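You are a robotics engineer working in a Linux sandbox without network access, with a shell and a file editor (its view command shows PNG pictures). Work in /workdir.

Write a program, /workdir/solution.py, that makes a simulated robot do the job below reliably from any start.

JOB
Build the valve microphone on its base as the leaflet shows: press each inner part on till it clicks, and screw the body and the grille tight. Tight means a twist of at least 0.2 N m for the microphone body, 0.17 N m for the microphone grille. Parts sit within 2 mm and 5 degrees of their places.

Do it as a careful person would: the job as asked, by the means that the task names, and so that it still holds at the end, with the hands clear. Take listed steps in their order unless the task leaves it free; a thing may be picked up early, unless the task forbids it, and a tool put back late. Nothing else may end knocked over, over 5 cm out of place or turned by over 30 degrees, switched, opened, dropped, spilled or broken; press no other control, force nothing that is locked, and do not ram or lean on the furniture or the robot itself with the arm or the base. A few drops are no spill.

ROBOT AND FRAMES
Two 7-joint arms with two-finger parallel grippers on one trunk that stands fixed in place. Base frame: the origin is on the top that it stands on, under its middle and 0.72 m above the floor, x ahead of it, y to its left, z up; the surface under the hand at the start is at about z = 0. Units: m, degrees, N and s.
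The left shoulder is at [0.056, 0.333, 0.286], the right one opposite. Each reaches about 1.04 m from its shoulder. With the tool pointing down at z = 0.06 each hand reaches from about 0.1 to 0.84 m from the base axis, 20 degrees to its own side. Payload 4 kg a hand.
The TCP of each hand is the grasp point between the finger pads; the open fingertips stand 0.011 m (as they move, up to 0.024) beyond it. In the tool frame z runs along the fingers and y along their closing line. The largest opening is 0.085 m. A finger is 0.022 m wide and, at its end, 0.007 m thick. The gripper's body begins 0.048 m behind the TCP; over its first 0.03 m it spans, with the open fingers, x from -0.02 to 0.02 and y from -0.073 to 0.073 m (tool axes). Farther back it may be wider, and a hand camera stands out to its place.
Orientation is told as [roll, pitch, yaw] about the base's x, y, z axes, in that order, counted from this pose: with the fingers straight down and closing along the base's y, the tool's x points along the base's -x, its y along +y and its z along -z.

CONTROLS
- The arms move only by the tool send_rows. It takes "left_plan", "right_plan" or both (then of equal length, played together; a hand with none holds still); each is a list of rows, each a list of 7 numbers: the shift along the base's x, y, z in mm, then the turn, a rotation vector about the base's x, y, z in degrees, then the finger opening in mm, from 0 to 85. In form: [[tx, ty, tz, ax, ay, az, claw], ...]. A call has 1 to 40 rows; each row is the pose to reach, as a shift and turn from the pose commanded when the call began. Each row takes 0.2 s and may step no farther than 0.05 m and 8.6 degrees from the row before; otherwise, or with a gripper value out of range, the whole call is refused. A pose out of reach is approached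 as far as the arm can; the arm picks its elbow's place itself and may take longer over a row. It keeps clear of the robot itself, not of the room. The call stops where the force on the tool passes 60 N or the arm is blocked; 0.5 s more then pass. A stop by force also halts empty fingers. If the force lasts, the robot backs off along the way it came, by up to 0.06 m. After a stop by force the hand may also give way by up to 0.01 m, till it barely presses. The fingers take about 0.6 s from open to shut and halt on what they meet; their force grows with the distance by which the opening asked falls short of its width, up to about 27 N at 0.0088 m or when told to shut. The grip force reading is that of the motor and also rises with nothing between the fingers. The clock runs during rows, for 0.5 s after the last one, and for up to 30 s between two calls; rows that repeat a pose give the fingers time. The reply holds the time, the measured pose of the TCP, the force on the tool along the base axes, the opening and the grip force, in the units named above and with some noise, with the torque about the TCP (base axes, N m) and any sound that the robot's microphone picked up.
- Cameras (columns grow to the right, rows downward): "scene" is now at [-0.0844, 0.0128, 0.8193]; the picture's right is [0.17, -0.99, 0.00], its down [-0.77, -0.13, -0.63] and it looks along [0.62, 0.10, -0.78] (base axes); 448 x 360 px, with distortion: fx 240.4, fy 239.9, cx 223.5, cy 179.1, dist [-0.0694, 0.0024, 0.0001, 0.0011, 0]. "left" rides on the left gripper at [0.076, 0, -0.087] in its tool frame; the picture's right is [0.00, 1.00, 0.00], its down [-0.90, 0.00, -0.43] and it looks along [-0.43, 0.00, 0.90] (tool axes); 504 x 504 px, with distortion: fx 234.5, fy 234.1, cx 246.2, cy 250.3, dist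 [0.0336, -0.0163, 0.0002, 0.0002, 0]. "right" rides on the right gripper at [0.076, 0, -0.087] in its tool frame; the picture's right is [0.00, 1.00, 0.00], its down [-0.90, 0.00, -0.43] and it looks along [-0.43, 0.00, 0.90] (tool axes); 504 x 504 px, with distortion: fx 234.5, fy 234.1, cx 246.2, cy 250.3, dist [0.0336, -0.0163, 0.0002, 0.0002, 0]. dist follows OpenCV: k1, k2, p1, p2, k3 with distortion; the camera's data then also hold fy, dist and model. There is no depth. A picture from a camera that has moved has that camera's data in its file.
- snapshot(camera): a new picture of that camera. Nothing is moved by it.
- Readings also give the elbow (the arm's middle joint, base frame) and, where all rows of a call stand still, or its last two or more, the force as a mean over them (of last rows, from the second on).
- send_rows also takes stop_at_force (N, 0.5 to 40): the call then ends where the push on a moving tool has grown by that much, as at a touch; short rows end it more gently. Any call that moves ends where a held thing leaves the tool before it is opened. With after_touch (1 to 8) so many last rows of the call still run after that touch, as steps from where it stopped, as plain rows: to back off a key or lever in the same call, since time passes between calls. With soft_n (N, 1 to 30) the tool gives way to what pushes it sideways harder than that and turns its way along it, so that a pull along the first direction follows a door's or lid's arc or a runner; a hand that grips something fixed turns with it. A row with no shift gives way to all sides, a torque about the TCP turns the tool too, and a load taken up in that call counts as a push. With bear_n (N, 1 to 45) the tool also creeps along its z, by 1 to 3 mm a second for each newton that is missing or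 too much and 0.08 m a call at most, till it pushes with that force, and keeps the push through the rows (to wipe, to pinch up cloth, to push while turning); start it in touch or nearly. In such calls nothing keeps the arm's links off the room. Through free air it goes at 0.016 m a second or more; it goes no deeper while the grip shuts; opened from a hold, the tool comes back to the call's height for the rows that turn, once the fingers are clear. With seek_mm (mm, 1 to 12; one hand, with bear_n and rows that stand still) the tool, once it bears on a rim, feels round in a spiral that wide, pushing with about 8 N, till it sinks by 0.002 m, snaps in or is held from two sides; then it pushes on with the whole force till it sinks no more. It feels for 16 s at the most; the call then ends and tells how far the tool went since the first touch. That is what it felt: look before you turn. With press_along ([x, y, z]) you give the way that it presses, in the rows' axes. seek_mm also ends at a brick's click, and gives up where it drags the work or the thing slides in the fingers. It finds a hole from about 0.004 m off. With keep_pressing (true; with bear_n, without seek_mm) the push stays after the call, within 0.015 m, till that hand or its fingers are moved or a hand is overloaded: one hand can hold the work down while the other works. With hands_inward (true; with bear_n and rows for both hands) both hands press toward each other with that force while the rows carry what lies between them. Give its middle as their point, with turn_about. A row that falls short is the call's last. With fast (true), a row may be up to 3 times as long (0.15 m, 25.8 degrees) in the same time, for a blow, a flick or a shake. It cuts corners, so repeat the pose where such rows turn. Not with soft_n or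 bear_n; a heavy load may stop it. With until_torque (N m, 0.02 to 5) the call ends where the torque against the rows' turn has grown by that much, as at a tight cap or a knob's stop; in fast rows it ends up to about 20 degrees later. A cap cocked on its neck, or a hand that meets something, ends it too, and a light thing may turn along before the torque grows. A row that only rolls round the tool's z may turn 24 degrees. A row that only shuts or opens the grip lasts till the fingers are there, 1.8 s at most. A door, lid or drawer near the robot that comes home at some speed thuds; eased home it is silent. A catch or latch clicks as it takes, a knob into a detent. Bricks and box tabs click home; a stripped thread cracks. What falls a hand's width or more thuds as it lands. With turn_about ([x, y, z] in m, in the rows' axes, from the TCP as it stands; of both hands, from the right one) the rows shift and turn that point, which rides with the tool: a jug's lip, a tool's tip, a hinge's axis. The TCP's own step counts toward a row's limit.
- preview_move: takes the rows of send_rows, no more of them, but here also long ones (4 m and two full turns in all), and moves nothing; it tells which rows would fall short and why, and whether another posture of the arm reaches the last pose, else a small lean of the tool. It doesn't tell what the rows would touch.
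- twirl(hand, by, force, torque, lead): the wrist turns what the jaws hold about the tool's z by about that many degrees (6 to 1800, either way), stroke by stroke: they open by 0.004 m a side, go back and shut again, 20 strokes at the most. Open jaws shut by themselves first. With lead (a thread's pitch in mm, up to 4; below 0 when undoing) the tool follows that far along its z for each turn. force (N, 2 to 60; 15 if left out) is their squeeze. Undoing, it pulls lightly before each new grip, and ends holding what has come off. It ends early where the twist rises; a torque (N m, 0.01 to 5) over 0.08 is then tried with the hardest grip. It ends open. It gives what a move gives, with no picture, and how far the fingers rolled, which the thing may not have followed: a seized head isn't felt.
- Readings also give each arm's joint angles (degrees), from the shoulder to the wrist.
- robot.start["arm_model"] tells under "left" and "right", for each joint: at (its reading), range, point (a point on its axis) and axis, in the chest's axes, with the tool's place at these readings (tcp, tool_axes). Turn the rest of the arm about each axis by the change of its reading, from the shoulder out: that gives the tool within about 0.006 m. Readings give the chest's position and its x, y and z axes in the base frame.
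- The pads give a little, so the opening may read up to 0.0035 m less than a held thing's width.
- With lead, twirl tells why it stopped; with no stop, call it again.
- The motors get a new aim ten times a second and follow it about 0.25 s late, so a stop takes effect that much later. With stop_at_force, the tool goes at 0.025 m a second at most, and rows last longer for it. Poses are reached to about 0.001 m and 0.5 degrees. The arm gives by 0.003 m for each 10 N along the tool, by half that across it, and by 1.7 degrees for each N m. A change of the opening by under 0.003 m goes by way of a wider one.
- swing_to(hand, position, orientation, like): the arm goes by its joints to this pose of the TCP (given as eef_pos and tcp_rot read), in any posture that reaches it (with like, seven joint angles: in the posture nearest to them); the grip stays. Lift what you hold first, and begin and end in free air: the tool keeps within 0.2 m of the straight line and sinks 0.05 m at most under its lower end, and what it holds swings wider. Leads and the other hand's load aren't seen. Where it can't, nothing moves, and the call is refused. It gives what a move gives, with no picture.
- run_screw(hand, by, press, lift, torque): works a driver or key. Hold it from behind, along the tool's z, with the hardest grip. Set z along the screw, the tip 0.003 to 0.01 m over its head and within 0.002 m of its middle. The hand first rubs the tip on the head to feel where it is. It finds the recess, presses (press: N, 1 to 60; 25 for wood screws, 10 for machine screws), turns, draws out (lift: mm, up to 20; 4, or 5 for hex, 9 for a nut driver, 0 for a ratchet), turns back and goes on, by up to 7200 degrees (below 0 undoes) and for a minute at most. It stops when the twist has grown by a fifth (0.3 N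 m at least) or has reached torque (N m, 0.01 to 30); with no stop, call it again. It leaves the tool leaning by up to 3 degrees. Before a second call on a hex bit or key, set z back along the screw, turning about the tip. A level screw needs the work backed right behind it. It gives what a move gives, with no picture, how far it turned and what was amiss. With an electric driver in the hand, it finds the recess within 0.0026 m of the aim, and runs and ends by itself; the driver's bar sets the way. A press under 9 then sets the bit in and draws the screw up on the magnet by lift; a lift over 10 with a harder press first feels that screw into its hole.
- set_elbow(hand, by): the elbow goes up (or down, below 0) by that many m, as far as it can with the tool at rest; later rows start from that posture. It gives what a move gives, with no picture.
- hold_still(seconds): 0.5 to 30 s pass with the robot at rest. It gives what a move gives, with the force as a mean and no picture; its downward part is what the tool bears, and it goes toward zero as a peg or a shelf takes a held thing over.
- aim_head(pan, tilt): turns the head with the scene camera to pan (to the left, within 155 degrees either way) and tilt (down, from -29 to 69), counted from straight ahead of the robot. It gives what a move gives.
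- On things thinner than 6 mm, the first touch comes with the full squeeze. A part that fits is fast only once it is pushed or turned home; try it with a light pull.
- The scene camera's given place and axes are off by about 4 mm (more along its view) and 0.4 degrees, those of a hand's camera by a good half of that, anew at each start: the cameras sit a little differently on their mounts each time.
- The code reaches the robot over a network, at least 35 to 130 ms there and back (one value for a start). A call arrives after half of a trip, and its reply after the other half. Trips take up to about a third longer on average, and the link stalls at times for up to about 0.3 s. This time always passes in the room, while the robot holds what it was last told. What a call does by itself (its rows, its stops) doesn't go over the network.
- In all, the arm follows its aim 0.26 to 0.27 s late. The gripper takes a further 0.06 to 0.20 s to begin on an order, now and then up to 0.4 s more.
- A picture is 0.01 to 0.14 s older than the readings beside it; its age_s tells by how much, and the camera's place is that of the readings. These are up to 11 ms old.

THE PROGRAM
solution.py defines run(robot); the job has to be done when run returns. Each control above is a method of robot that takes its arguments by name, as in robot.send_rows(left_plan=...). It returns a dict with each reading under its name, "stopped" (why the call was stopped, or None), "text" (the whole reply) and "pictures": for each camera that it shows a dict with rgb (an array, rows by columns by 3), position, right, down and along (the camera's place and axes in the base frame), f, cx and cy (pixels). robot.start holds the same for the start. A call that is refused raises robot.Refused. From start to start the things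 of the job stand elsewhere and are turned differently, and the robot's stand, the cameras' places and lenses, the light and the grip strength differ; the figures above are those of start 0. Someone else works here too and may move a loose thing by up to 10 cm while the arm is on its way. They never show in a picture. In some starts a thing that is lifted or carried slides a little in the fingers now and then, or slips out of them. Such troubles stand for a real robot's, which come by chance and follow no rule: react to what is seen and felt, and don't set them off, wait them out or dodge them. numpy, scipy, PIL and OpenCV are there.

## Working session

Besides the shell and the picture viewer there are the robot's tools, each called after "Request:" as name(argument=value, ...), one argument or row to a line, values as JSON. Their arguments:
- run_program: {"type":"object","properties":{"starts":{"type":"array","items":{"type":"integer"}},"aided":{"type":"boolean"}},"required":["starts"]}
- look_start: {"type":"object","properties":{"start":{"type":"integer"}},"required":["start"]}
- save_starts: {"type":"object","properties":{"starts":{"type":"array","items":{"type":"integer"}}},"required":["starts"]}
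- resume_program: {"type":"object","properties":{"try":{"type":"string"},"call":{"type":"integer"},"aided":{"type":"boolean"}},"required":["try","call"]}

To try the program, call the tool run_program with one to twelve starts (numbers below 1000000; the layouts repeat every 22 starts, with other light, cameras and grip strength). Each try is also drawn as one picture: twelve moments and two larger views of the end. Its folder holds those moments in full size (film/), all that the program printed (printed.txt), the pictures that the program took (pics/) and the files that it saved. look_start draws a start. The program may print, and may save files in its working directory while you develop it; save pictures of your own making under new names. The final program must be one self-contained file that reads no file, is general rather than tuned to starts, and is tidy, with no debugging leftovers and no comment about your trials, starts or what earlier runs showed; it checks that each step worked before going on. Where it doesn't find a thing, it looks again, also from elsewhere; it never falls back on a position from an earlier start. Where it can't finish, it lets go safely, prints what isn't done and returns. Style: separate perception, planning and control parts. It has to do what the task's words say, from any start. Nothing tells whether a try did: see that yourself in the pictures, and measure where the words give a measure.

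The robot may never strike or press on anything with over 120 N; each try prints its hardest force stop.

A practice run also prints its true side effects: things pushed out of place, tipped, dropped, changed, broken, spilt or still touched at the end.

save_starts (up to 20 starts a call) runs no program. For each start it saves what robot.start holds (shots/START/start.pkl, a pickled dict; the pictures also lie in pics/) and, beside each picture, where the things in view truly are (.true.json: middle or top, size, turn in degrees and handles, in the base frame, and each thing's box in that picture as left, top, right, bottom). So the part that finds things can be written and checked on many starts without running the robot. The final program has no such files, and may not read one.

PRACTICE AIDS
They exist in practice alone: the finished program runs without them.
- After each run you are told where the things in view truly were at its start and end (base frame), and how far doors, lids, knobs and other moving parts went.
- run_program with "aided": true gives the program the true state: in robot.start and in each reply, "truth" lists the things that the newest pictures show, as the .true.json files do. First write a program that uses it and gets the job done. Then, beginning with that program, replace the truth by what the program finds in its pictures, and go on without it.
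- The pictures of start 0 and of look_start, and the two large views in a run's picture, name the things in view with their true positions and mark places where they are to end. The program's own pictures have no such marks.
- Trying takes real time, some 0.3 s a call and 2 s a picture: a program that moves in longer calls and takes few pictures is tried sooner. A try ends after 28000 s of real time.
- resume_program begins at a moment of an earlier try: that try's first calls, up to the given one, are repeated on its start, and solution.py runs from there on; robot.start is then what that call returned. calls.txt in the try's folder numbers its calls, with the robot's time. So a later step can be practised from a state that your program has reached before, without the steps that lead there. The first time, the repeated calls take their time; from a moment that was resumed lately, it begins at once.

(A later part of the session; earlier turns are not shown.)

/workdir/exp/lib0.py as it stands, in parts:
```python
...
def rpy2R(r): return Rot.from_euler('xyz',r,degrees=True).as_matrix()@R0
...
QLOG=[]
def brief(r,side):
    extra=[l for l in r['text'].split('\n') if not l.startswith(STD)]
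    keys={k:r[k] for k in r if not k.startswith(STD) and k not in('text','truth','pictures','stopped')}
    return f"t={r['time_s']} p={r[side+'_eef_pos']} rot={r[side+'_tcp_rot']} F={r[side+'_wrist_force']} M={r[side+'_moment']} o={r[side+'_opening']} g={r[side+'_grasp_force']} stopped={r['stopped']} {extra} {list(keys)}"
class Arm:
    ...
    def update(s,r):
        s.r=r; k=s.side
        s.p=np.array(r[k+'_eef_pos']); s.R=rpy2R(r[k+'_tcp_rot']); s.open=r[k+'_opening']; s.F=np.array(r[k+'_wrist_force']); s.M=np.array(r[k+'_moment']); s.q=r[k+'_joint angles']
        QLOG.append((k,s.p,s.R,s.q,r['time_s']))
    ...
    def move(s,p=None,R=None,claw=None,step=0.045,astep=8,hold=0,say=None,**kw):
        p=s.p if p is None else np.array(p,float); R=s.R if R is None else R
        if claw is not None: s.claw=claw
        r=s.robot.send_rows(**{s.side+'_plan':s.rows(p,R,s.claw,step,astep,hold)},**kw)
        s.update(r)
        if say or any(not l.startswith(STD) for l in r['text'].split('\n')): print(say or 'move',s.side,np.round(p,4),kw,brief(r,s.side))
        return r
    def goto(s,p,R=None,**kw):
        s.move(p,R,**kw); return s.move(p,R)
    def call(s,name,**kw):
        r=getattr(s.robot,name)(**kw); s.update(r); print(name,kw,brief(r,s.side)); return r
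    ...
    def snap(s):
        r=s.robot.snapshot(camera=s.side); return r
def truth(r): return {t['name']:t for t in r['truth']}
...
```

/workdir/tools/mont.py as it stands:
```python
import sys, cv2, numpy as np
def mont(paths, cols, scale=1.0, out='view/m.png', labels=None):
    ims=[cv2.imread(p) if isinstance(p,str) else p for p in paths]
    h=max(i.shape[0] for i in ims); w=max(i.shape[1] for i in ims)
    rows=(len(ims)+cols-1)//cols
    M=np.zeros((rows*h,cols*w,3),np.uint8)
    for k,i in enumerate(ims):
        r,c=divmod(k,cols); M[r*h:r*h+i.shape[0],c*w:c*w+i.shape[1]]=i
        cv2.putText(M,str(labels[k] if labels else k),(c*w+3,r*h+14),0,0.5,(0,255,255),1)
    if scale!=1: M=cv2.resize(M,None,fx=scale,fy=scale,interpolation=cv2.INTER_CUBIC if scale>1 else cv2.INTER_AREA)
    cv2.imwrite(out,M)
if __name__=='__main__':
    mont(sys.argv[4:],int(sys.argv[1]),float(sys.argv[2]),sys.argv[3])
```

```bash
cd /workdir; cat $(ls -d runs/* | tail -1)/printed.txt
```

```text
touch0 right [ 0.53 -0.25  0.  ] {'stop_at_force': 3} t=8.9 p=[0.5301, -0.2502, 0.0241] rot=[-0.3, -0.2, 44.9] F=[0.0, -0.6, 1.3] M=[0.04, 0.02, -0.05] o=0.0002 g=22.0 stopped=stopped in row 7 (right hand): the force on the tool changed by as much as was asked; the commanded pose now lies on the row's line, as far along as the tool got ["stopped in row 7 (right hand): the force on the tool changed by as much as was asked; the commanded pose now lies on the row's line, as far along as the tool got"] ['stopped in row 7 (right hand)']
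touch30 right [ 0.53 -0.25  0.  ] {'stop_at_force': 3} t=12.1 p=[0.5294, -0.2492, 0.0237] rot=[0.0, 0.2, 45.4] F=[-0.1, -0.4, 1.0] M=[-0.03, -0.01, 0.01] o=0.0298 g=0.1 stopped=stopped in row 7 (right hand): the force on the tool changed by as much as was asked; the commanded pose now lies on the row's line, as far along as the tool got ["stopped in row 7 (right hand): the force on the tool changed by as much as was asked; the commanded pose now lies on the row's line, as far along as the tool got"] ['stopped in row 7 (right hand)']
touch52 right [ 0.53 -0.25  0.  ] {'stop_at_force': 3} t=15.5 p=[0.5312, -0.2493, 0.0205] rot=[0.0, 0.2, 44.9] F=[-0.4, -0.1, -0.3] M=[0.02, 0.01, -0.01] o=0.052 g=0.1 stopped=stopped in row 8 (right hand): the force on the tool changed by as much as was asked; the commanded pose now lies on the row's line, as far along as the tool got ["stopped in row 8 (right hand): the force on the tool changed by as much as was asked; the commanded pose now lies on the row's line, as far along as the tool got"] ['stopped in row 8 (right hand)']
touch85 right [ 0.53 -0.25  0.  ] {'stop_at_force': 3} t=20.0 p=[0.5286, -0.2497, 0.0109] rot=[0.0, -0.4, 44.9] F=[-0.9, -0.2, 0.3] M=[-0.04, 0.0, -0.02] o=0.0852 g=0.5 stopped=stopped in row 14 (right hand): the force on the tool changed by as much as was asked; the commanded pose now lies on the row's line, as far along as the tool got ["stopped in row 14 (right hand): the force on the tool changed by as much as was asked; the commanded pose now lies on the row's line, as far along as the tool got"] ['stopped in row 14 (right hand)']
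grip output transformer right [ 0.4072 -0.3626  0.0467] {} t=28.5 p=[0.4072, -0.3625, 0.0469] rot=[-0.2, 0.1, 45.0] F=[-0.2, -0.8, 0.8] M=[-0.01, 0.03, 0.0] o=0.0294 g=27.3 stopped=None [] []
touch right [ 0.43   -0.059   0.0529] {'stop_at_force': 3} t=36.1 p=[0.4283, -0.0554, 0.0729] rot=[-0.3, -0.1, 44.9] F=[-0.2, -1.3, 0.3] M=[-0.03, 0.03, -0.05] o=0.0294 g=27.1 stopped=stopped in row 6 (right hand): the force on the tool changed by as much as was asked; the commanded pose now lies on the row's line, as far along as the tool got ["stopped in row 6 (right hand): the force on the tool changed by as much as was asked; the commanded pose now lies on the row's line, as far along as the tool got"] ['stopped in row 6 (right hand)']
  bottom at 0.03500000000000001
seek right [ 0.4283 -0.0554  0.0729] {'bear_n': 20, 'seek_mm': 4} t=40.5 p=[0.4298, -0.0587, 0.0632] rot=[-0.2, -0.3, 45.2] F=[0.2, -0.5, -0.1] M=[-0.02, -0.03, -0.02] o=0.0294 g=26.9 stopped=stopped in row 6 (right hand): it sank and bears again, or is held from two sides; the commanded pose is now the measured one ['the right tool went since the first touch: [0.0013, -0.0032, -0.0099]', 'heard: snap', 'stopped in row 6 (right hand): it sank and bears again, or is held from two sides; the commanded pose is now the measured one'] ['the right tool went since the first touch', 'heard', 'stopped in row 6 (right hand)']
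  bottom at 0.02530000000000001
{'name': 'output transformer', 'centre': [0.43, -0.059, 0.042], 'size': [0.03, 0.03, 0.033], 'yaw': 60.0, 'tilt': 0, 'foot_top_z': [0.025, 0.058]} {'name': 'microphone base', 'centre': [0.43, -0.059, 0.018], 'size': [0.15, 0.15, 0.035], 'yaw': 87.0, 'tilt': 0, 'foot_top_z': [0.0, 0.035]}
open right [ 0.4298 -0.0587  0.0632] {} t=42.0 p=[0.4298, -0.0587, 0.0631] rot=[-0.2, -0.3, 45.2] F=[-0.6, -0.8, -0.4] M=[0.01, 0.01, -0.03] o=0.0437 g=0.0 stopped=None [] []
{'name': 'output transformer', 'centre': [0.43, -0.059, 0.042], 'size': [0.03, 0.03, 0.033], 'yaw': 60.0, 'tilt': 0, 'foot_top_z': [0.025, 0.058]}
grip round circuit board right [ 0.612  -0.1873  0.027 ] {} t=53.1 p=[0.612, -0.1874, 0.0269] rot=[-0.3, -0.2, 45.1] F=[0.5, 0.4, -0.2] M=[-0.01, 0.02, -0.01] o=0.0409 g=26.7 stopped=None [] []
touch right [ 0.43   -0.059   0.0629] {'stop_at_force': 3} t=61.8 p=[0.4297, -0.0579, 0.0826] rot=[0.0, 0.1, 45.0] F=[1.5, -1.5, -0.5] M=[-0.05, -0.05, 0.05] o=0.0409 g=26.9 stopped=stopped in row 6 (right hand): the force on the tool changed by as much as was asked; the commanded pose now lies on the row's line, as far along as the tool got ["stopped in row 6 (right hand): the force on the tool changed by as much as was asked; the commanded pose now lies on the row's line, as far along as the tool got"] ['stopped in row 6 (right hand)']
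  bottom at 0.055700000000000006
seek right [ 0.4297 -0.0579  0.0826] {'bear_n': 20, 'seek_mm': 4} t=64.4 p=[0.4294, -0.0584, 0.0781] rot=[-2.3, 0.1, 45.1] F=[-0.4, -0.7, 0.2] M=[-0.2, -0.19, 0.07] o=0.0409 g=26.8 stopped=stopped in row 6 (right hand): it sank and bears again, or is held from two sides; the commanded pose is now the measured one ['the right tool went since the first touch: [-0.0005, 0.0001, -0.0033]', 'heard: snap', 'stopped in row 6 (right hand): it sank and bears again, or is held from two sides; the commanded pose is now the measured one'] ['the right tool went since the first touch', 'heard', 'stopped in row 6 (right hand)']
  bottom at 0.0512
{'name': 'round circuit board', 'centre': [0.43, -0.059, 0.062], 'size': [0.041, 0.041, 0.02], 'yaw': -164.0, 'tilt': 0, 'foot_top_z': [0.051, 0.072]} {'name': 'microphone base', 'centre': [0.43, -0.059, 0.018], 'size': [0.15, 0.15, 0.035], 'yaw': 87.0, 'tilt': 0, 'foot_top_z': [0.0, 0.035]}
open right [ 0.4294 -0.0584  0.0781] {} t=66.1 p=[0.4293, -0.0585, 0.078] rot=[-1.9, -0.2, 45.1] F=[0.1, 0.4, 0.8] M=[-0.02, 0.04, 0.0] o=0.0552 g=0.1 stopped=None [] []
{'name': 'round circuit board', 'centre': [0.43, -0.059, 0.062], 'size': [0.041, 0.041, 0.02], 'yaw': -164.0, 'tilt': 0, 'foot_top_z': [0.052, 0.072]}
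grip microphone valve right [ 0.3622 -0.1838  0.0535] {} t=75.7 p=[0.3622, -0.1838, 0.0535] rot=[0.3, -0.2, 44.9] F=[-0.1, -1.0, 0.5] M=[0.0, 0.01, 0.02] o=0.0207 g=27.2 stopped=None [] []
touch right [ 0.43   -0.059   0.1035] {'stop_at_force': 3} t=82.7 p=[0.4322, -0.058, 0.1236] rot=[0.0, 0.2, 45.0] F=[-1.7, 0.2, 0.2] M=[0.02, 0.08, -0.02] o=0.0207 g=26.7 stopped=stopped in row 7 (right hand): the force on the tool changed by as much as was asked; the commanded pose now lies on the row's line, as far along as the tool got ["stopped in row 7 (right hand): the force on the tool changed by as much as was asked; the commanded pose now lies on the row's line, as far along as the tool got"] ['stopped in row 7 (right hand)']
  bottom at 0.0701
seek right [ 0.4322 -0.058   0.1236] {'bear_n': 20, 'seek_mm': 4} t=85.3 p=[0.4302, -0.0583, 0.1183] rot=[0.2, -0.1, 45.1] F=[-0.8, -0.5, 0.6] M=[0.01, 0.02, 0.0] o=0.0207 g=26.6 stopped=stopped in row 6 (right hand): it sank and bears again, or is held from two sides; the commanded pose is now the measured one ['the right tool went since the first touch: [-0.0018, -0.0004, -0.0044]', 'heard: snap', 'stopped in row 6 (right hand): it sank and bears again, or is held from two sides; the commanded pose is now the measured one'] ['the right tool went since the first touch', 'heard', 'stopped in row 6 (right hand)']
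  bottom at 0.0648
{'name': 'microphone valve', 'centre': [0.43, -0.058, 0.091], 'size': [0.021, 0.021, 0.053], 'yaw': 63.0, 'tilt': 0, 'foot_top_z': [0.065, 0.118]} {'name': 'microphone base', 'centre': [0.43, -0.059, 0.018], 'size': [0.15, 0.15, 0.035], 'yaw': 87.0, 'tilt': 0, 'foot_top_z': [0.0, 0.035]}
open right [ 0.4302 -0.0583  0.1183] {} t=87.1 p=[0.4302, -0.0583, 0.1183] rot=[0.1, -0.1, 45.1] F=[0.5, 0.3, -0.7] M=[-0.02, -0.01, -0.03] o=0.0357 g=0.0 stopped=None [] []
{'name': 'microphone valve', 'centre': [0.43, -0.059, 0.091], 'size': [0.021, 0.021, 0.053], 'yaw': 63.0, 'tilt': 0, 'foot_top_z': [0.065, 0.118]}
grip valve damper right [ 0.4364 -0.2314  0.0262] {} t=98.4 p=[0.4366, -0.2318, 0.0262] rot=[0.2, -0.1, 45.1] F=[0.1, -0.5, -0.9] M=[-0.02, 0.0, -0.03] o=0.0289 g=26.6 stopped=None [] []
touch right [ 0.43   -0.059   0.1212] {'stop_at_force': 3} t=106.4 p=[0.4297, -0.0584, 0.1315] rot=[0.0, -0.2, 45.0] F=[-0.2, -0.9, -1.3] M=[0.08, 0.14, 0.03] o=0.0289 g=26.8 stopped=stopped in row 13 (right hand): the force on the tool changed by as much as was asked; the commanded pose now lies on the row's line, as far along as the tool got ['heard: snap', "stopped in row 13 (right hand): the force on the tool changed by as much as was asked; the commanded pose now lies on the row's line, as far along as the tool got"] ['heard', 'stopped in row 13 (right hand)']
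  bottom at 0.1053
seek right [ 0.4297 -0.0584  0.1315] {'bear_n': 20, 'seek_mm': 4} t=114.4 p=[0.4285, -0.0623, 0.132] rot=[0.3, -1.3, 45.0] F=[0.3, -0.6, 1.5] M=[0.01, 0.01, 0.0] o=0.0289 g=26.4 stopped=stopped in row 6 (right hand): it sank and bears again, or is held from two sides; the commanded pose is now the measured one ['the right tool went since the first touch: [-0.0014, -0.004, 0.0003]', 'heard: pop', 'stopped in row 6 (right hand): it sank and bears again, or is held from two sides; the commanded pose is now the measured one'] ['the right tool went since the first touch', 'heard', 'stopped in row 6 (right hand)']
  bottom at 0.1058
{'name': 'valve damper', 'centre': [0.429, -0.062, 0.114], 'size': [0.029, 0.029, 0.015], 'yaw': 126.0, 'tilt': 2, 'foot_top_z': [0.106, 0.123]} {'name': 'microphone base', 'centre': [0.43, -0.059, 0.018], 'size': [0.15, 0.15, 0.035], 'yaw': 87.0, 'tilt': 0, 'foot_top_z': [0.0, 0.035]}
open right [ 0.4285 -0.0623  0.132 ] {} t=116.2 p=[0.4283, -0.0626, 0.1315] rot=[0.3, -1.3, 45.0] F=[1.2, -0.4, -0.1] M=[0.0, -0.02, 0.02] o=0.0424 g=0.0 stopped=None [] []
{'name': 'valve damper', 'centre': [0.43, -0.059, 0.115], 'size': [0.029, 0.029, 0.015], 'yaw': 126.0, 'tilt': 0, 'foot_top_z': [0.107, 0.122]}
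```

```bash
cd /workdir; tail -3 runs/006_start11/calls.txt; python3 - <<'EOF'
import re
s=open('exp/lib0.py').read()
s=s.replace("""    return f"t={r['time_s']}""","""    extra=[l.split('; the commanded')[0][:170] for l in extra]
    return f"t={r['time_s']}""").replace(" stopped={r['stopped']} {extra} {list(keys)}"," {extra}")
s=s.replace("s.move(p,R,**kw); return s.move(p,R)","s.move(p,R,hold=3,**kw); e=s.p-p; r=s.move(p,R,hold=1); print('goto err',np.round(e*1000,1),np.round((s.p-p)*1000,1)); return r")
open('exp/lib0.py','w').write(s)
EOF
cat > exp/e5.py <<'EOF'
def run(robot):
    L=Arm(robot,'left'); A=Arm(robot,'right')
    D=rpy2R([0,0,45]); b=np.array([0.43,-0.059])
    A.goto([*b,0.152],D,claw=0)
    A.move([*b,0.13],D,step=0.002,stop_at_force=3,say='touch')
    A.move(hold=5,bear_n=10,say='press')
    A.move(hold=5,bear_n=20,say='press')
    A.move([*b,0.25],D,claw=85); print(truth(A.snap()))
    A.move([0.4,-0.45,0.35],rpy2R([0,0,0]))
    A=L; D=rpy2R([0,0,0])
    c=np.array([0.645,0.281])
    A.move([*c,0.2],D,claw=80)
    g=np.array([*c,0.113-0.045+0.0205])
    A.goto(g+[0,0,0.06],D); A.move(g,D,step=0.015,hold=1)
    A.move(claw=0,hold=2,say='grip'); off=A.p[2]
    A.move([*c,0.24],D); A.move([*b,0.24],D)
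    A.goto([*b,0.125+off],D); print(truth(A.snap()))
    A.move([*b,0.02+off],D,step=0.005,stop_at_force=3,say='touch'); print('  bottom at',A.p[2]-off)
    print(A.r['text'])
    def roll(deg,**kw):
        n=int(np.ceil(abs(deg)/15))
        r=robot.send_rows(left_plan=[[0,0,0,0,0,-deg*i/n,A.claw] for i in range(1,n+1)],**kw); A.update(r); print('roll',deg,kw,brief(r,'left'),A.q[6],'bottom',A.p[2]-off)
    roll(-90,bear_n=4)
    roll(-90,bear_n=4)
    roll(90,bear_n=4,until_torque=0.15)
    roll(90,bear_n=4,until_torque=0.15)
    t=truth(A.snap()); print(t.get('microphone body'),t.get('microphone base'))
    A.call('twirl',hand='left',by=360,force=20,torque=0.3,lead=2); print('bottom',A.p[2]-off)
    t=truth(A.snap()); print(t.get('microphone body'),t.get('microphone base'))
    A.call('twirl',hand='left',by=720,force=20,torque=0.3,lead=2); print('bottom',A.p[2]-off)
    t=truth(A.snap()); print(t.get('microphone body'),t.get('microphone base'))
    pickle.dump(QLOG,open('q.pkl','wb'))
EOF
cat exp/lib0.py exp/e5.py > solution.py
```

```text
77 117.2 s send_rows
78 117.3 s snapshot
79 118.2 s send_rows
```

Request:
resume_program(
  try="006_start11",
  call=79,
  aided=true,
)

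```text
start 11: the program ran to its end; ended at 250 s after 28 calls; force stops 0; side effects: none; picture: runs/007_start11/film.png
truly, at the start (base frame, m): microphone base middle [0.43, -0.059, 0.018], turned 87.0 degrees; output transformer middle [0.408, -0.363, 0.026], turned 61.0 degrees; round circuit board middle [0.613, -0.188, 0.01], turned -164.0 degrees; microphone valve middle [0.362, -0.184, 0.027], turned 62.0 degrees; valve damper middle [0.437, -0.232, 0.008], turned 127.0 degrees; microphone body middle [0.645, 0.281, 0.057], turned -126.0 degrees; capsule mount middle [0.389, 0.302, 0.02], turned 59.0 degrees; microphone capsule middle [0.647, 0.106, 0.024], turned -26.0 degrees; microphone grille middle [0.684, 0.001, 0.037], turned 110.0 degrees; microphone shell board middle [0.464, 0.245, 0.01], turned 89.0 degrees; microphone insides board middle [0.481, -0.409, 0.009], turned 92.0 degrees; microphone leaflet middle [0.185, 0.003, 0.133], turned 87.0 degrees
truly, at the end (base frame, m): microphone base middle [0.427, -0.054, 0.018], turned 99.0 degrees; microphone valve middle [0.427, -0.054, 0.091], turned 73.0 degrees; valve damper middle [0.427, -0.054, 0.113], turned 138.0 degrees; microphone body middle [0.427, -0.054, 0.082], turned -99.0 degrees; capsule mount middle [0.389, 0.302, 0.02], turned 59.0 degrees; microphone capsule middle [0.647, 0.106, 0.024], turned -26.0 degrees; microphone grille middle [0.684, 0.001, 0.037], turned 110.0 degrees; microphone leaflet middle [0.185, 0.003, 0.133], turned 87.0 degrees; microphone shell board middle [0.464, 0.245, 0.01], turned 89.0 degrees; microphone insides board middle [0.481, -0.409, 0.009], turned 92.0 degrees
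urn about the tool's z of: [90.0, -350.0]
chest position: [-0.0001, -0.0, 0.2858]
chest axes: [[1.0, 0.0, 0.0], [0.0, 1.0, 0.0], [0.0, 0.0, 1.0]]
head pan, tilt: [7.5, 50.6]
stopped in row 21 (left hand): the force on the tool changed by as much as was asked; the commanded pose now lies on the row's line, as far along as the tool got
roll -90 {'bear_n': 4} t=156.4 p=[0.4306, -0.0572, 0.1137] rot=[-0.1, 0.2, 89.3] F=[3.2, -1.2, 2.3] M=[-0.01, -0.05, -0.4] o=0.0518 g=26.7 [] 21.6 bottom 0.02679999999999999
roll -90 {'bear_n': 4} t=159.4 p=[0.4303, -0.0541, 0.1095] rot=[-0.2, 0.3, 179.3] F=[3.4, 4.5, 1.4] M=[-0.07, 0.0, -0.61] o=0.0517 g=26.4 [] -53.6 bottom 0.022599999999999995
roll 90 {'bear_n': 4, 'until_torque': 0.15} t=162.4 p=[0.4273, -0.0573, 0.1093] rot=[-0.1, -0.2, 89.7] F=[-3.5, 2.4, 2.8] M=[0.1, -0.29, 0.02] o=0.0517 g=26.2 [] 21.8 bottom 0.02239999999999999
roll 90 {'bear_n': 4, 'until_torque': 0.15} t=165.4 p=[0.4243, -0.0542, 0.1086] rot=[0.3, 0.5, -0.4] F=[-9.6, 8.4, 1.4] M=[-0.22, 0.07, 0.03] o=0.0517 g=26.8 [] 100.5 bottom 0.021699999999999997
{'name': 'microphone body', 'centre': [0.427, -0.054, 0.086], 'size': [0.052, 0.052, 0.113], 'yaw': 80.0, 'tilt': 0, 'foot_top_z': [0.029, 0.142]} {'name': 'microphone base', 'centre': [0.427, -0.054, 0.018], 'size': [0.15, 0.15, 0.035], 'yaw': 99.0, 'tilt': 0, 'foot_top_z': [0.0, 0.035]}
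twirl {'hand': 'left', 'by': 360, 'force': 20, 'torque': 0.3, 'lead': 2} t=197.0 p=[0.4273, -0.0541, 0.1078] rot=[0.2, 0.5, -0.6] F=[-0.3, -0.6, -0.7] M=[-0.02, 0.0, 0.01] o=0.0651 g=0.1 ['fingers rolled: 360.0', 'strokes: 3']
bottom 0.020900000000000002
{'name': 'microphone body', 'centre': [0.427, -0.054, 0.084], 'size': [0.052, 0.052, 0.113], 'yaw': 80.0, 'tilt': 0, 'foot_top_z': [0.027, 0.14]} {'name': 'microphone base', 'centre': [0.427, -0.054, 0.018], 'size': [0.15, 0.15, 0.035], 'yaw': 99.0, 'tilt': 0, 'foot_top_z': [0.0, 0.035]}
twirl {'hand': 'left', 'by': 720, 'force': 20, 'torque': 0.3, 'lead': 2} t=249.8 p=[0.4277, -0.0542, 0.1077] rot=[0.7, 0.0, 60.0] F=[0.0, 0.2, 0.0] M=[0.0, 0.01, 0.02] o=0.0651 g=0.1 ['fingers rolled: 535.0', 'strokes: 5', 'stopped: the twist at the wrist rose to the torque asked for']
bottom 0.0208
{'name': 'microphone body', 'centre': [0.427, -0.054, 0.082], 'size': [0.052, 0.052, 0.113], 'yaw': -99.0, 'tilt': 0, 'foot_top_z': [0.025, 0.138]} {'name': 'microphone base', 'centre': [0.427, -0.054, 0.018], 'size': [0.15, 0.15, 0.035], 'yaw': 99.0, 'tilt': 0, 'foot_top_z': [0.0, 0.035]}
```

```bash
cd /workdir; cat $(ls -d runs/* | tail -1)/printed.txt | sed "s/'size': \[[^]]*\], //g; s/'name': '[a-z ]*', //g" | cut -c1-700
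```

```text
goto err [0.7 0.8 1.6] [-0.6  0.5 -0.3]
touch right [ 0.43  -0.059  0.13 ] {'stop_at_force': 3} t=123.8 p=[0.43, -0.0592, 0.1449] rot=[-0.4, 0.1, 44.8] F=[0.1, 0.5, 0.8] M=[-0.02, 0.01, 0.01] o=0.0 g=19.3 ['stopped in row 5 (right hand): the force on the tool changed by as much as was asked']
press right [ 0.43   -0.0592  0.1449] {'bear_n': 10} t=125.7 p=[0.4304, -0.0592, 0.1447] rot=[-0.4, -0.1, 44.8] F=[-1.4, -0.2, 10.5] M=[-0.01, 0.04, 0.05] o=0.0 g=16.8 []
press right [ 0.4304 -0.0592  0.1447] {'bear_n': 20} t=127.5 p=[0.4302, -0.0585, 0.1443] rot=[-0.5, -0.2, 44.8] F=[-1.6, -1.2, 19.2] M=[-0.12, 0.05, -0.01] o=0.0 g=17.2 []
{'microphone base': {'centre': [0.43, -0.059, 0.018], 'yaw': 87.0, 'tilt': 0, 'foot_top_z': [0.0, 0.035]}, 'output transformer': {'centre': [0.43, -0.059, 0.042], 'yaw': 59.0, 'tilt': 0, 'foot_top_z': [0.025, 0.058]}, 'round circuit board': {'centre': [0.43, -0.059, 0.061], 'yaw': -165.0, 'tilt': 0, 'foot_top_z': [0.051, 0.071]}, 'microphone valve': {'centre': [0.43, -0.059, 0.091], 'yaw': 62.0, 'tilt': 0, 'foot_top_z': [0.065, 0.118]}, 'valve damper': {'centre': [0.43, -0.059, 0.113], 'yaw': 126.0, 'tilt': 0, 'foot_top_z': [0.106, 0.121]}, 'microphone body': {'centre': [0.645, 0.281, 0.057], 'yaw': -126.0, 'tilt': 0, 'foot_top_z': [0.0, 0.113]}, 'capsule mount': {'centre': [0.389, 0.302, 0.
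goto err [-1.  -1.7 -0.5] [ 1.3 -0.6 -1.1]
grip left [0.6471 0.283  0.0867] {} t=142.2 p=[0.6472, 0.2829, 0.0869] rot=[-0.1, 0.0, 0.0] F=[-0.7, 0.3, 0.1] M=[0.02, -0.02, 0.01] o=0.0513 g=26.8 []
goto err [-0.6 -0.4  0. ] [ 1.2 -0.6  0.8]
{'microphone base': {'centre': [0.43, -0.059, 0.018], 'yaw': 87.0, 'tilt': 0, 'foot_top_z': [0.0, 0.035]}, 'output transformer': {'centre': [0.43, -0.059, 0.042], 'yaw': 59.0, 'tilt': 0, 'foot_top_z': [0.025, 0.058]}, 'round circuit board': {'centre': [0.43, -0.059, 0.061], 'yaw': -165.0, 'tilt': 0, 'foot_top_z': [0.051, 0.071]}, 'microphone valve': {'centre': [0.43, -0.059, 0.091], 'yaw': 62.0, 'tilt': 0, 'foot_top_z': [0.065, 0.118]}, 'valve damper': {'centre': [0.43, -0.059, 0.113], 'yaw': 126.0, 'tilt': 0, 'foot_top_z': [0.106, 0.121]}, 'microphone body': {'centre': [0.429, -0.06, 0.182], 'yaw': -126.0, 'tilt': 0, 'foot_top_z': [0.125, 0.239]}, 'capsule mount': {'centre': [0.389, 0.302, 
touch left [ 0.43   -0.059   0.1069] {'stop_at_force': 3} t=153.5 p=[0.4292, -0.0578, 0.1202] rot=[0.0, -0.1, 0.1] F=[-1.1, 0.1, -1.4] M=[0.0, -0.02, -0.03] o=0.0513 g=27.0 ['stopped in row 21 (left hand): the force on the tool changed by as much as was asked']
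  bottom at 0.033299999999999996
time_s: 153.5
left_eef_pos: [0.4292, -0.0578, 0.1202]
left_tcp_rot: [0.0, -0.1, 0.1]
left_wrist_force: [-1.1, 0.1, -1.4]
left_moment: [0.0, -0.02, -0.03]
left_opening: 0.0513
left_grasp_force: 27.0
left_joint angles: [17.3, 54.9, -58.7, 81.9, 48.2, 70.1, 98.5]
left_elbow: [0.3889, 0.241, 0.5307]
right_eef_pos: [0.4036, -0.4529, 0.3506]
right_tcp_rot: [-0.1, 0.2, 0.1]
right_wrist_force: [0.2, 0.6, -0.3]
right_moment: [0.0, -0.01, -0.02]
right_opening: 0.0852
right_grasp_force: 0.1
right_joint angles: [-73.3, 39.2, -100.3, 88.9, 38.9, 97.6, 156.1]
right_elbow: [0.1231, -0.584, 0.6175]
left joints allow a turn about the tool's z of: [90.0, -350.0]
chest position: [-0.0001, -0.0, 0.2858]
chest axes: [[1.0, 0.0, 0.0], [0.0, 1.0, 0.0], [0.0, 0.0, 1.0]]
head pan, tilt: [7.5, 50.6]
stopped in row 21 (left hand): the force on the tool changed by as much as was asked; the commanded pose now lies on the row's line, as far along as the tool got
roll -90 {'bear_n': 4} t=156.4 p=[0.4306, -0.0572, 0.1137] rot=[-0.1, 0.2, 89.3] F=[3.2, -1.2, 2.3] M=[-0.01, -0.05, -0.4] o=0.0518 g=26.7 [] 21.6 bottom 0.02679999999999999
roll -90 {'bear_n': 4} t=159.4 p=[0.4303, -0.0541, 0.1095] rot=[-0.2, 0.3, 179.3] F=[3.4, 4.5, 1.4] M=[-0.07, 0.0, -0.61] o=0.0517 g=26.4 [] -53.6 bottom 0.022599999999999995
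roll 90 {'bear_n': 4, 'until_torque': 0.15} t=162.4 p=[0.4273, -0.0573, 0.1093] rot=[-0.1, -0.2, 89.7] F=[-3.5, 2.4, 2.8] M=[0.1, -0.29, 0.02] o=0.0517 g=26.2 [] 21.8 bottom 0.02239999999999999
roll 90 {'bear_n': 4, 'until_torque': 0.15} t=165.4 p=[0.4243, -0.0542, 0.1086] rot=[0.3, 0.5, -0.4] F=[-9.6, 8.4, 1.4] M=[-0.22, 0.07, 0.03] o=0.0517 g=26.8 [] 100.5 bottom 0.021699999999999997
{'centre': [0.427, -0.054, 0.086], 'yaw': 80.0, 'tilt': 0, 'foot_top_z': [0.029, 0.142]} {'centre': [0.427, -0.054, 0.018], 'yaw': 99.0, 'tilt': 0, 'foot_top_z': [0.0, 0.035]}
twirl {'hand': 'left', 'by': 360, 'force': 20, 'torque': 0.3, 'lead': 2} t=197.0 p=[0.4273, -0.0541, 0.1078] rot=[0.2, 0.5, -0.6] F=[-0.3, -0.6, -0.7] M=[-0.02, 0.0, 0.01] o=0.0651 g=0.1 ['fingers rolled: 360.0', 'strokes: 3']
bottom 0.020900000000000002
{'centre': [0.427, -0.054, 0.084], 'yaw': 80.0, 'tilt': 0, 'foot_top_z': [0.027, 0.14]} {'centre': [0.427, -0.054, 0.018], 'yaw': 99.0, 'tilt': 0, 'foot_top_z': [0.0, 0.035]}
twirl {'hand': 'left', 'by': 720, 'force': 20, 'torque': 0.3, 'lead': 2} t=249.8 p=[0.4277, -0.0542, 0.1077] rot=[0.7, 0.0, 60.0] F=[0.0, 0.2, 0.0] M=[0.0, 0.01, 0.02] o=0.0651 g=0.1 ['fingers rolled: 535.0', 'strokes: 5', 'stopped: the twist at the wrist rose to the torque asked for']
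bottom 0.0208
{'centre': [0.427, -0.054, 0.082], 'yaw': -99.0, 'tilt': 0, 'foot_top_z': [0.025, 0.138]} {'centre': [0.427, -0.054, 0.018], 'yaw': 99.0, 'tilt': 0, 'foot_top_z': [0.0, 0.035]}
```

```bash
cd /workdir; tail -1 runs/007_start11/calls.txt; cat > exp/e6.py <<'EOF'
def run(robot):
    L=Arm(robot,'left'); A=L
    D=rpy2R([0,0,0]); b=np.array([0.4273,-0.054])
    A.move(A.p+[0,0,0.12],claw=70)
    c=np.array([0.389,0.302])
    A.move([*c,0.25],D,claw=40)
    tgt=np.array([*c,0.09]); A.move(tgt,D)
    def rel(d,n=1,hold=0):
        global CMD
        CMD=CMD+np.array(d)/1000
        r=robot.send_rows(left_plan=[[*(np.array(d,float)*min(i,n)/n),0,0,0,A.claw] for i in range(1,n+hold+1)]); A.update(r)
        print(d,n,hold,'err',np.round((A.p-CMD)*1000,1),r['left_tcp_rot'],r['time_s'])
    global CMD
    CMD=tgt.copy(); print(np.round((A.p-CMD)*1000,1))
    for d in [(0,0,0),(0,0,0),(1,0,0),(1,0,0),(-1,0,0),(-1,0,0),(0,0.5,0),(0,0.5,0),(0,-0.5,0),(0,-0.5,0),(0,0,-5),(0,0,-5),(0,0,-5),(0,0,5),(0,0,0),(30,0,0),(0,0,0),(-30,0,0),(0,0,0)]: rel(d)
    g=np.array([*c,0.009+0.0125+0.024])
    A.move(g,D,step=0.01,hold=2)
    A.move(claw=0,hold=2,say='grip'); off=A.p[2]-0.009; e=A.p[:2]-c
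    A.move([*c,0.22],D); A.move([*b,0.22],D)
    A.move([*b,0.146+off],D,hold=3); print(truth(A.snap()).get('capsule mount'))
    A.move([*b,0.12+off],D,step=0.002,stop_at_force=3,say='touch'); print('  bottom at',A.p[2]-off)
    if 'heard' not in A.r: A.move(hold=5,bear_n=15,seek_mm=4,say='seek'); print('  bottom at',A.p[2]-off)
    A.move(hold=3,bear_n=15,say='press'); print('  bottom at',A.p[2]-off)
    A.move(claw=40,hold=2); A.move(A.p+[0,0,0.06],D); print(truth(A.snap()).get('capsule mount'))
    c=np.array([0.647,0.106]); D=rpy2R([0,0,-26])
    A.move([*c,0.24],D,claw=35)
    g=np.array([*c,0.022+0.024])
    A.move(g+[0,0,0.05],D,hold=2); A.move(g,D,step=0.01,hold=2)
    A.move(claw=0,hold=2,say='grip'); off=A.p[2]
    A.move([*c,0.24],D); A.move([*b,0.24],D)
    A.move([*b,0.16+off],D,hold=3); print(truth(A.snap()).get('microphone capsule'))
    A.move([*b,0.13+off],D,step=0.002,stop_at_force=3,say='touch'); print('  bottom at',A.p[2]-off)
    if 'heard' not in A.r: A.move(hold=5,bear_n=15,seek_mm=4,say='seek'); print('  bottom at',A.p[2]-off)
    A.move(hold=3,bear_n=15,say='press'); print('  bottom at',A.p[2]-off)
    A.move(claw=35,hold=2); A.move(A.p+[0,0,0.08],D); print(truth(A.snap()).get('microphone capsule'))
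    c=np.array([0.684,0.001]); D=rpy2R([0,0,60])
    A.move([*c,0.26],D,claw=80)
    g=np.array([*c,0.074-0.035+0.0205])
    A.move(g+[0,0,0.06],D,hold=2); A.move(g,D,step=0.015,hold=2)
    A.move(claw=0,hold=2,say='grip'); off=A.p[2]
    A.move([*c,0.28],D); A.move([*b,0.28],D)
    A.move([*b,0.2+off],D,hold=3); print(truth(A.snap()).get('microphone grille'))
    A.move([*b,0.115+off],D,step=0.005,stop_at_force=3,say='touch'); print('  bottom at',A.p[2]-off)
    A.move(hold=3,bear_n=6,say='press'); print('  bottom at',A.p[2]-off)
    A.call('twirl',hand='left',by=1500,force=20,torque=0.27,lead=1.5); print('bottom',A.p[2]-off)
    t=truth(A.snap()); print(t.get('microphone grille'),t.get('microphone body'),t.get('microphone base'))
    pickle.dump(QLOG,open('q.pkl','wb'))
EOF
cat exp/lib0.py exp/e6.py > solution.py
```

```text
107 249.9 s snapshot
```

Request:
resume_program(
  try="007_start11",
  call=107,
  aided=true,
)

```text
start 11: the program ran to its end; ended at 396 s after 60 calls; force stops 0; side effects: none; picture: runs/008_start11/film.png
truly, at the start (base frame, m): microphone base middle [0.43, -0.059, 0.018], turned 87.0 degrees; output transformer middle [0.408, -0.363, 0.026], turned 61.0 degrees; round circuit board middle [0.613, -0.188, 0.01], turned -164.0 degrees; microphone valve middle [0.362, -0.184, 0.027], turned 62.0 degrees; valve damper middle [0.437, -0.232, 0.008], turned 127.0 degrees; microphone body middle [0.645, 0.281, 0.057], turned -126.0 degrees; capsule mount middle [0.389, 0.302, 0.02], turned 59.0 degrees; microphone capsule middle [0.647, 0.106, 0.024], turned -26.0 degrees; microphone grille middle [0.684, 0.001, 0.037], turned 110.0 degrees; microphone shell board middle [0.464, 0.245, 0.01], turned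 89.0 degrees; microphone insides board middle [0.481, -0.409, 0.009], turned 92.0 degrees; microphone leaflet middle [0.185, 0.003, 0.133], turned 87.0 degrees
truly, at the end (base frame, m): microphone base middle [0.429, -0.056, 0.018], turned 95.0 degrees; microphone body middle [0.429, -0.056, 0.082], turned -99.0 degrees; microphone grille middle [0.429, -0.056, 0.167], turned -10.0 degrees; microphone leaflet middle [0.185, 0.003, 0.133], turned 87.0 degrees; microphone shell board middle [0.464, 0.245, 0.01], turned 89.0 degrees; microphone insides board middle [0.481, -0.409, 0.009], turned 92.0 degrees
'stopped in row 6 (left hand): it sank and bears again, or is held from two sides']
  bottom at 0.1491
press left [ 0.4286 -0.0562  0.1957] {'bear_n': 15} t=310.8 p=[0.4286, -0.0563, 0.1956] rot=[0.1, 0.3, -25.8] F=[-1.2, 3.3, 14.1] M=[0.14, 0.11, 0.01] o=0.0118 g=27.1 []
  bottom at 0.149
{'name': 'microphone capsule', 'centre': [0.429, -0.056, 0.169], 'size': [0.034, 0.014, 0.048], 'yaw': -26.0, 'tilt': 0, 'foot_top_z': [0.145, 0.193]}
move left [0.684 0.001 0.26 ] {} t=317.0 p=[0.6493, -0.006, 0.2613] rot=[-0.2, -0.2, 48.6] F=[0.6, 0.4, 0.5] M=[0.01, 0.02, 0.0] o=0.08 g=0.1 ['left hand out of reach, approached as far as the arm can: row 10 (row 10: joint 4 at its end (1 is at the shoulder); short by 0.011 m and 3.0 degrees)']
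grip left [0.684  0.0011 0.0573] {} t=322.6 p=[0.684, 0.001, 0.0572] rot=[0.1, -0.1, 60.0] F=[-0.5, 0.3, 0.2] M=[-0.02, -0.02, 0.0] o=0.0515 g=26.7 []
move left [0.684 0.001 0.28 ] {} t=324.3 p=[0.6839, 0.0032, 0.1927] rot=[-0.3, -0.3, 60.0] F=[0.3, 0.8, -1.1] M=[-0.01, -0.01, 0.01] o=0.0515 g=26.8 ['left hand out of reach, approached as far as the arm can: row 4 (row 4: joint 4 at its end (1 is at the shoulder); short by 0.046 m and 0.0 degrees)']
{'name': 'microphone grille', 'centre': [0.428, -0.054, 0.239], 'size': [0.052, 0.052, 0.074], 'yaw': 110.0, 'tilt': 0, 'foot_top_z': [0.202, 0.276]}
touch left [ 0.4273 -0.054   0.1722] {'stop_at_force': 3} t=332.4 p=[0.4268, -0.0561, 0.1936] rot=[-0.1, 0.0, 60.0] F=[-0.7, -0.3, 0.4] M=[-0.01, 0.01, 0.0] o=0.0515 g=27.0 ['stopped in row 16 (left hand): the force on the tool changed by as much as was asked']
  bottom at 0.1364
press left [ 0.4268 -0.0561  0.1936] {'bear_n': 6} t=333.8 p=[0.4267, -0.0563, 0.1935] rot=[-0.3, -0.1, 60.1] F=[-1.5, 0.0, 5.0] M=[0.04, -0.04, 0.02] o=0.0515 g=26.4 []
  bottom at 0.1363
twirl {'hand': 'left', 'by': 1500, 'force': 20, 'torque': 0.27, 'lead': 1.5} t=395.5 p=[0.4292, -0.0573, 0.1871] rot=[0.4, 0.1, -60.1] F=[-0.4, 0.2, 0.7] M=[-0.01, -0.02, -0.03] o=0.0648 g=0.0 ['fingers rolled: 840.0', 'strokes: 6']
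bottom 0.1299
{'name': 'microphone grille', 'centre': [0.429, -0.056, 0.167], 'size': [0.052, 0.052, 0.074], 'yaw': -10.0, 'tilt': 0, 'foot_top_z': [0.129, 0.204]} {'name': 'microphone body', 'centre': [0.429, -0.056, 0.082], 'size': [0.052, 0.052, 0.113], 'yaw': -99.0, 'tilt': 0, 'foot_top_z': [0.025, 0.138]} {'name': 'microphone base', 'centre': [0.429, -0.056, 0.018], 'size': [0.15, 0.15, 0.035], 'yaw': 95.0, 'tilt': 0, 'foot_top_z': [0.0, 0.035]}
```

```bash
cd /workdir; cat $(ls -d runs/* | tail -1)/printed.txt | sed "s/'size': \[[^]]*\], //g; s/'name': '[a-z ]*', //g" | cut -c1-500
```

```text
[ 3.4  0.6 -2.4]
(0, 0, 0) 1 0 err [ 3.7  0.7 -2. ] [0.0, -0.1, -0.2] 256.2
(0, 0, 0) 1 0 err [ 3.7  0.6 -2. ] [0.0, -0.1, -0.2] 257.0
(1, 0, 0) 1 0 err [ 3.9  0.8 -2.2] [0.0, -0.1, -0.2] 257.8
(1, 0, 0) 1 0 err [ 4.3 -0.1 -2.1] [0.0, -0.1, -0.2] 258.7
(-1, 0, 0) 1 0 err [ 4.7  0.3 -0.8] [0.3, 0.0, 0.2] 259.8
(-1, 0, 0) 1 0 err [ 5.1 -0.3 -0.5] [0.2, 0.0, 0.1] 260.6
(0, 0.5, 0) 1 0 err [ 5.2 -0.7 -1.5] [0.2, 0.0, 0.1] 261.5
(0, 0.5, 0) 1 0 err [ 3.8 -0.3 -1.6] [0.2, 0.0, 0.1] 262.3
(0, -0.5, 0) 1 0 err [ 4.2 -1.2 -1.5] [0.2, 0.0, 0.1] 263.2
(0, -0.5, 0) 1 0 err [ 4.1 -0.6 -1.5] [0.2, 0.0, 0.1] 264.0
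(0, 0, -5) 1 0 err [ 4.7 -2.  -1.7] [0.2, 0.0, 0.1] 264.8
(0, 0, -5) 1 0 err [ 5.  -1.7 -2.4] [0.2, 0.1, 0.1] 265.7
(0, 0, -5) 1 0 err [ 4.9 -1.9 -2.7] [0.2, 0.0, 0.1] 266.5
(0, 0, 5) 1 0 err [ 4.9 -2.4 -2.5] [0.2, 0.0, 0.1] 267.3
(0, 0, 0) 1 0 err [ 5.  -2.4 -2.4] [0.2, 0.0, 0.1] 268.1
(30, 0, 0) 1 0 err [ 5.1 -1.2 -2.2] [0.1, 0.2, 0.1] 269.0
(0, 0, 0) 1 0 err [ 5.1 -0.9 -1.9] [0.2, 0.0, 0.1] 269.9
(-30, 0, 0) 1 0 err [ 4.9  1.  -1.5] [0.3, -0.1, 0.1] 270.7
(0, 0, 0) 1 0 err [ 5.   1.  -1.5] [0.2, 0.0, 0.1] 271.5
grip left [0.3887 0.2997 0.0457] {} t=274.8 p=[0.3888, 0.2998, 0.046] rot=[0.3, 0.0, 0.1] F=[0.5, 0.0, 1.5] M=[0.0, 0.02, 0.0] o=0.0189 g=27.2 []
{'centre': [0.428, -0.054, 0.15], 'yaw': 59.0, 'tilt': 0, 'foot_top_z': [0.139, 0.16]}
touch left [ 0.4273 -0.054   0.157 ] {'stop_at_force': 3} t=282.8 p=[0.4263, -0.0541, 0.18] rot=[0.2, 0.0, 0.1] F=[-0.3, -0.6, 1.1] M=[-0.02, 0.01, 0.0] o=0.0189 g=26.8 ['stopped in row 3 (left hand): the force on the tool changed by as much as was asked']
  bottom at 0.143
seek left [ 0.4263 -0.0541  0.18  ] {'bear_n': 15, 'seek_mm': 4} t=285.3 p=[0.4277, -0.0562, 0.1746] rot=[0.0, -0.3, 0.1] F=[0.4, -0.6, 0.1] M=[-0.03, -0.03, 0.0] o=0.0189 g=26.8 ['the left tool went since the first touch: [0.0005, -0.0004, -0.0008]', 'heard: snap', 'stopped in row 6 (left hand): it sank and bears again, or is held from two sides']
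  bottom at 0.1376
press left [ 0.4277 -0.0562  0.1746] {'bear_n': 15} t=286.7 p=[0.4276, -0.0563, 0.1746] rot=[0.1, -0.4, 0.1] F=[-1.9, 4.4, 14.8] M=[0.11, 0.08, 0.04] o=0.0189 g=26.4 []
  bottom at 0.1376
{'centre': [0.429, -0.056, 0.143], 'yaw': 59.0, 'tilt': 0, 'foot_top_z': [0.132, 0.153]}
grip left [0.6466 0.1064 0.0464] {} t=297.7 p=[0.6467, 0.1063, 0.0466] rot=[0.0, 0.2, -25.9] F=[-0.1, -0.2, 0.4] M=[-0.03, -0.03, 0.0] o=0.0118 g=27.1 []
{'centre': [0.428, -0.053, 0.181], 'yaw': -26.0, 'tilt': 0, 'foot_top_z': [0.157, 0.205]}
touch left [ 0.4273 -0.054   0.1766] {'stop_at_force': 3} t=304.3 p=[0.4286, -0.0524, 0.2045] rot=[0.3, 0.0, -25.8] F=[-0.6, 0.8, 0.3] M=[0.02, 0.0, -0.01] o=0.0118 g=26.1 ['stopped in row 4 (left hand): the force on the tool changed by as much as was asked']
  bottom at 0.15789999999999998
seek left [ 0.4286 -0.0524  0.2045] {'bear_n': 15, 'seek_mm': 4} t=309.4 p=[0.4286, -0.0562, 0.1957] rot=[0.0, 0.3, -25.9] F=[-0.1, -0.5, 1.7] M=[-0.01, 0.0, 0.04] o=0.0118 g=26.9 ['the left tool went since the first touch: [0.0001, -0.0037, -0.0086]', 'heard: snap', 'stopped in row 6 (left hand): it sank and bears again, or is held from two sides']
  bottom at 0.1491
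press left [ 0.4286 -0.0562  0.1957] {'bear_n': 15} t=310.8 p=[0.4286, -0.0563, 0.1956] rot=[0.1, 0.3, -25.8] F=[-1.2, 3.3, 14.1] M=[0.14, 0.11, 0.01] o=0.0118 g=27.1 []
  bottom at 0.149
{'centre': [0.429, -0.056, 0.169], 'yaw': -26.0, 'tilt': 0, 'foot_top_z': [0.145, 0.193]}
move left [0.684 0.001 0.26 ] {} t=317.0 p=[0.6493, -0.006, 0.2613] rot=[-0.2, -0.2, 48.6] F=[0.6, 0.4, 0.5] M=[0.01, 0.02, 0.0] o=0.08 g=0.1 ['left hand out of reach, approached as far as the arm can: row 10 (row 10: joint 4 at its end (1 is at the shoulder); short by 0.011 m and 3.0 degrees)']
grip left [0.684  0.0011 0.0573] {} t=322.6 p=[0.684, 0.001, 0.0572] rot=[0.1, -0.1, 60.0] F=[-0.5, 0.3, 0.2] M=[-0.02, -0.02, 0.0] o=0.0515 g=26.7 []
move left [0.684 0.001 0.28 ] {} t=324.3 p=[0.6839, 0.0032, 0.1927] rot=[-0.3, -0.3, 60.0] F=[0.3, 0.8, -1.1] M=[-0.01, -0.01, 0.01] o=0.0515 g=26.8 ['left hand out of reach, approached as far as the arm can: row 4 (row 4: joint 4 at its end (1 is at the shoulder); short by 0.046 m and 0.0 degrees)']
{'centre': [0.428, -0.054, 0.239], 'yaw': 110.0, 'tilt': 0, 'foot_top_z': [0.202, 0.276]}
touch left [ 0.4273 -0.054   0.1722] {'stop_at_force': 3} t=332.4 p=[0.4268, -0.0561, 0.1936] rot=[-0.1, 0.0, 60.0] F=[-0.7, -0.3, 0.4] M=[-0.01, 0.01, 0.0] o=0.0515 g=27.0 ['stopped in row 16 (left hand): the force on the tool changed by as much as was asked']
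  bottom at 0.1364
press left [ 0.4268 -0.0561  0.1936] {'bear_n': 6} t=333.8 p=[0.4267, -0.0563, 0.1935] rot=[-0.3, -0.1, 60.1] F=[-1.5, 0.0, 5.0] M=[0.04, -0.04, 0.02] o=0.0515 g=26.4 []
  bottom at 0.1363
twirl {'hand': 'left', 'by': 1500, 'force': 20, 'torque': 0.27, 'lead': 1.5} t=395.5 p=[0.4292, -0.0573, 0.1871] rot=[0.4, 0.1, -60.1] F=[-0.4, 0.2, 0.7] M=[-0.01, -0.02, -0.03] o=0.0648 g=0.0 ['fingers rolled: 840.0', 'strokes: 6']
bottom 0.1299
{'centre': [0.429, -0.056, 0.167], 'yaw': -10.0, 'tilt': 0, 'foot_top_z': [0.129, 0.204]} {'centre': [0.429, -0.056, 0.082], 'yaw': -99.0, 'tilt': 0, 'foot_top_z': [0.025, 0.138]} {'centre': [0.429, -0.056, 0.018], 'yaw': 95.0, 'tilt': 0, 'foot_top_z': [0.0, 0.035]}
```

```bash
cd /workdir; ls runs/008_start11/pics/*.png runs/006_start11/pics/*.png | tr '\n' ' '; python3 - <<'EOF'
import sys; sys.path.insert(0,'tools')
from mont import mont
import cv2,glob,numpy as np
fs=sorted(glob.glob('runs/006_start11/pics/*_right.png'))[1:]
fs=[fs[i] for i in (0,2,3,5,6,8,9,11)]+sorted(glob.glob('runs/008_start11/pics/*_left.png'))[-6:]
ims=[]
for f in fs:
    im=cv2.imread(f)[140:400,116:376][::-1,::-1]
    im=(255*(im/255.)**0.6).astype(np.uint8)
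    ims.append(cv2.resize(im,None,fx=1.45,fy=1.45,interpolation=cv2.INTER_CUBIC))
mont(ims,5,1,'view/a.png')
EOF
```

```text
runs/006_start11/pics/000_left.png runs/006_start11/pics/000_right.png runs/006_start11/pics/000_scene.png runs/006_start11/pics/027_right.png runs/006_start11/pics/031_right.png runs/006_start11/pics/034_right.png runs/006_start11/pics/048_right.png runs/006_start11/pics/052_right.png runs/006_start11/pics/055_right.png runs/006_start11/pics/068_right.png runs/006_start11/pics/072_right.png runs/006_start11/pics/076_right.png runs/006_start11/pics/089_right.png runs/006_start11/pics/094_right.png runs/006_start11/pics/097_right.png runs/008_start11/pics/136_left.png runs/008_start11/pics/166_left.png runs/008_start11/pics/172_left.png runs/008_start11/pics/181_left.png runs/008_start11/pics/188_left.png runs/008_start11/pics/196_left.png runs/008_start11/pics/202_left.png 
```

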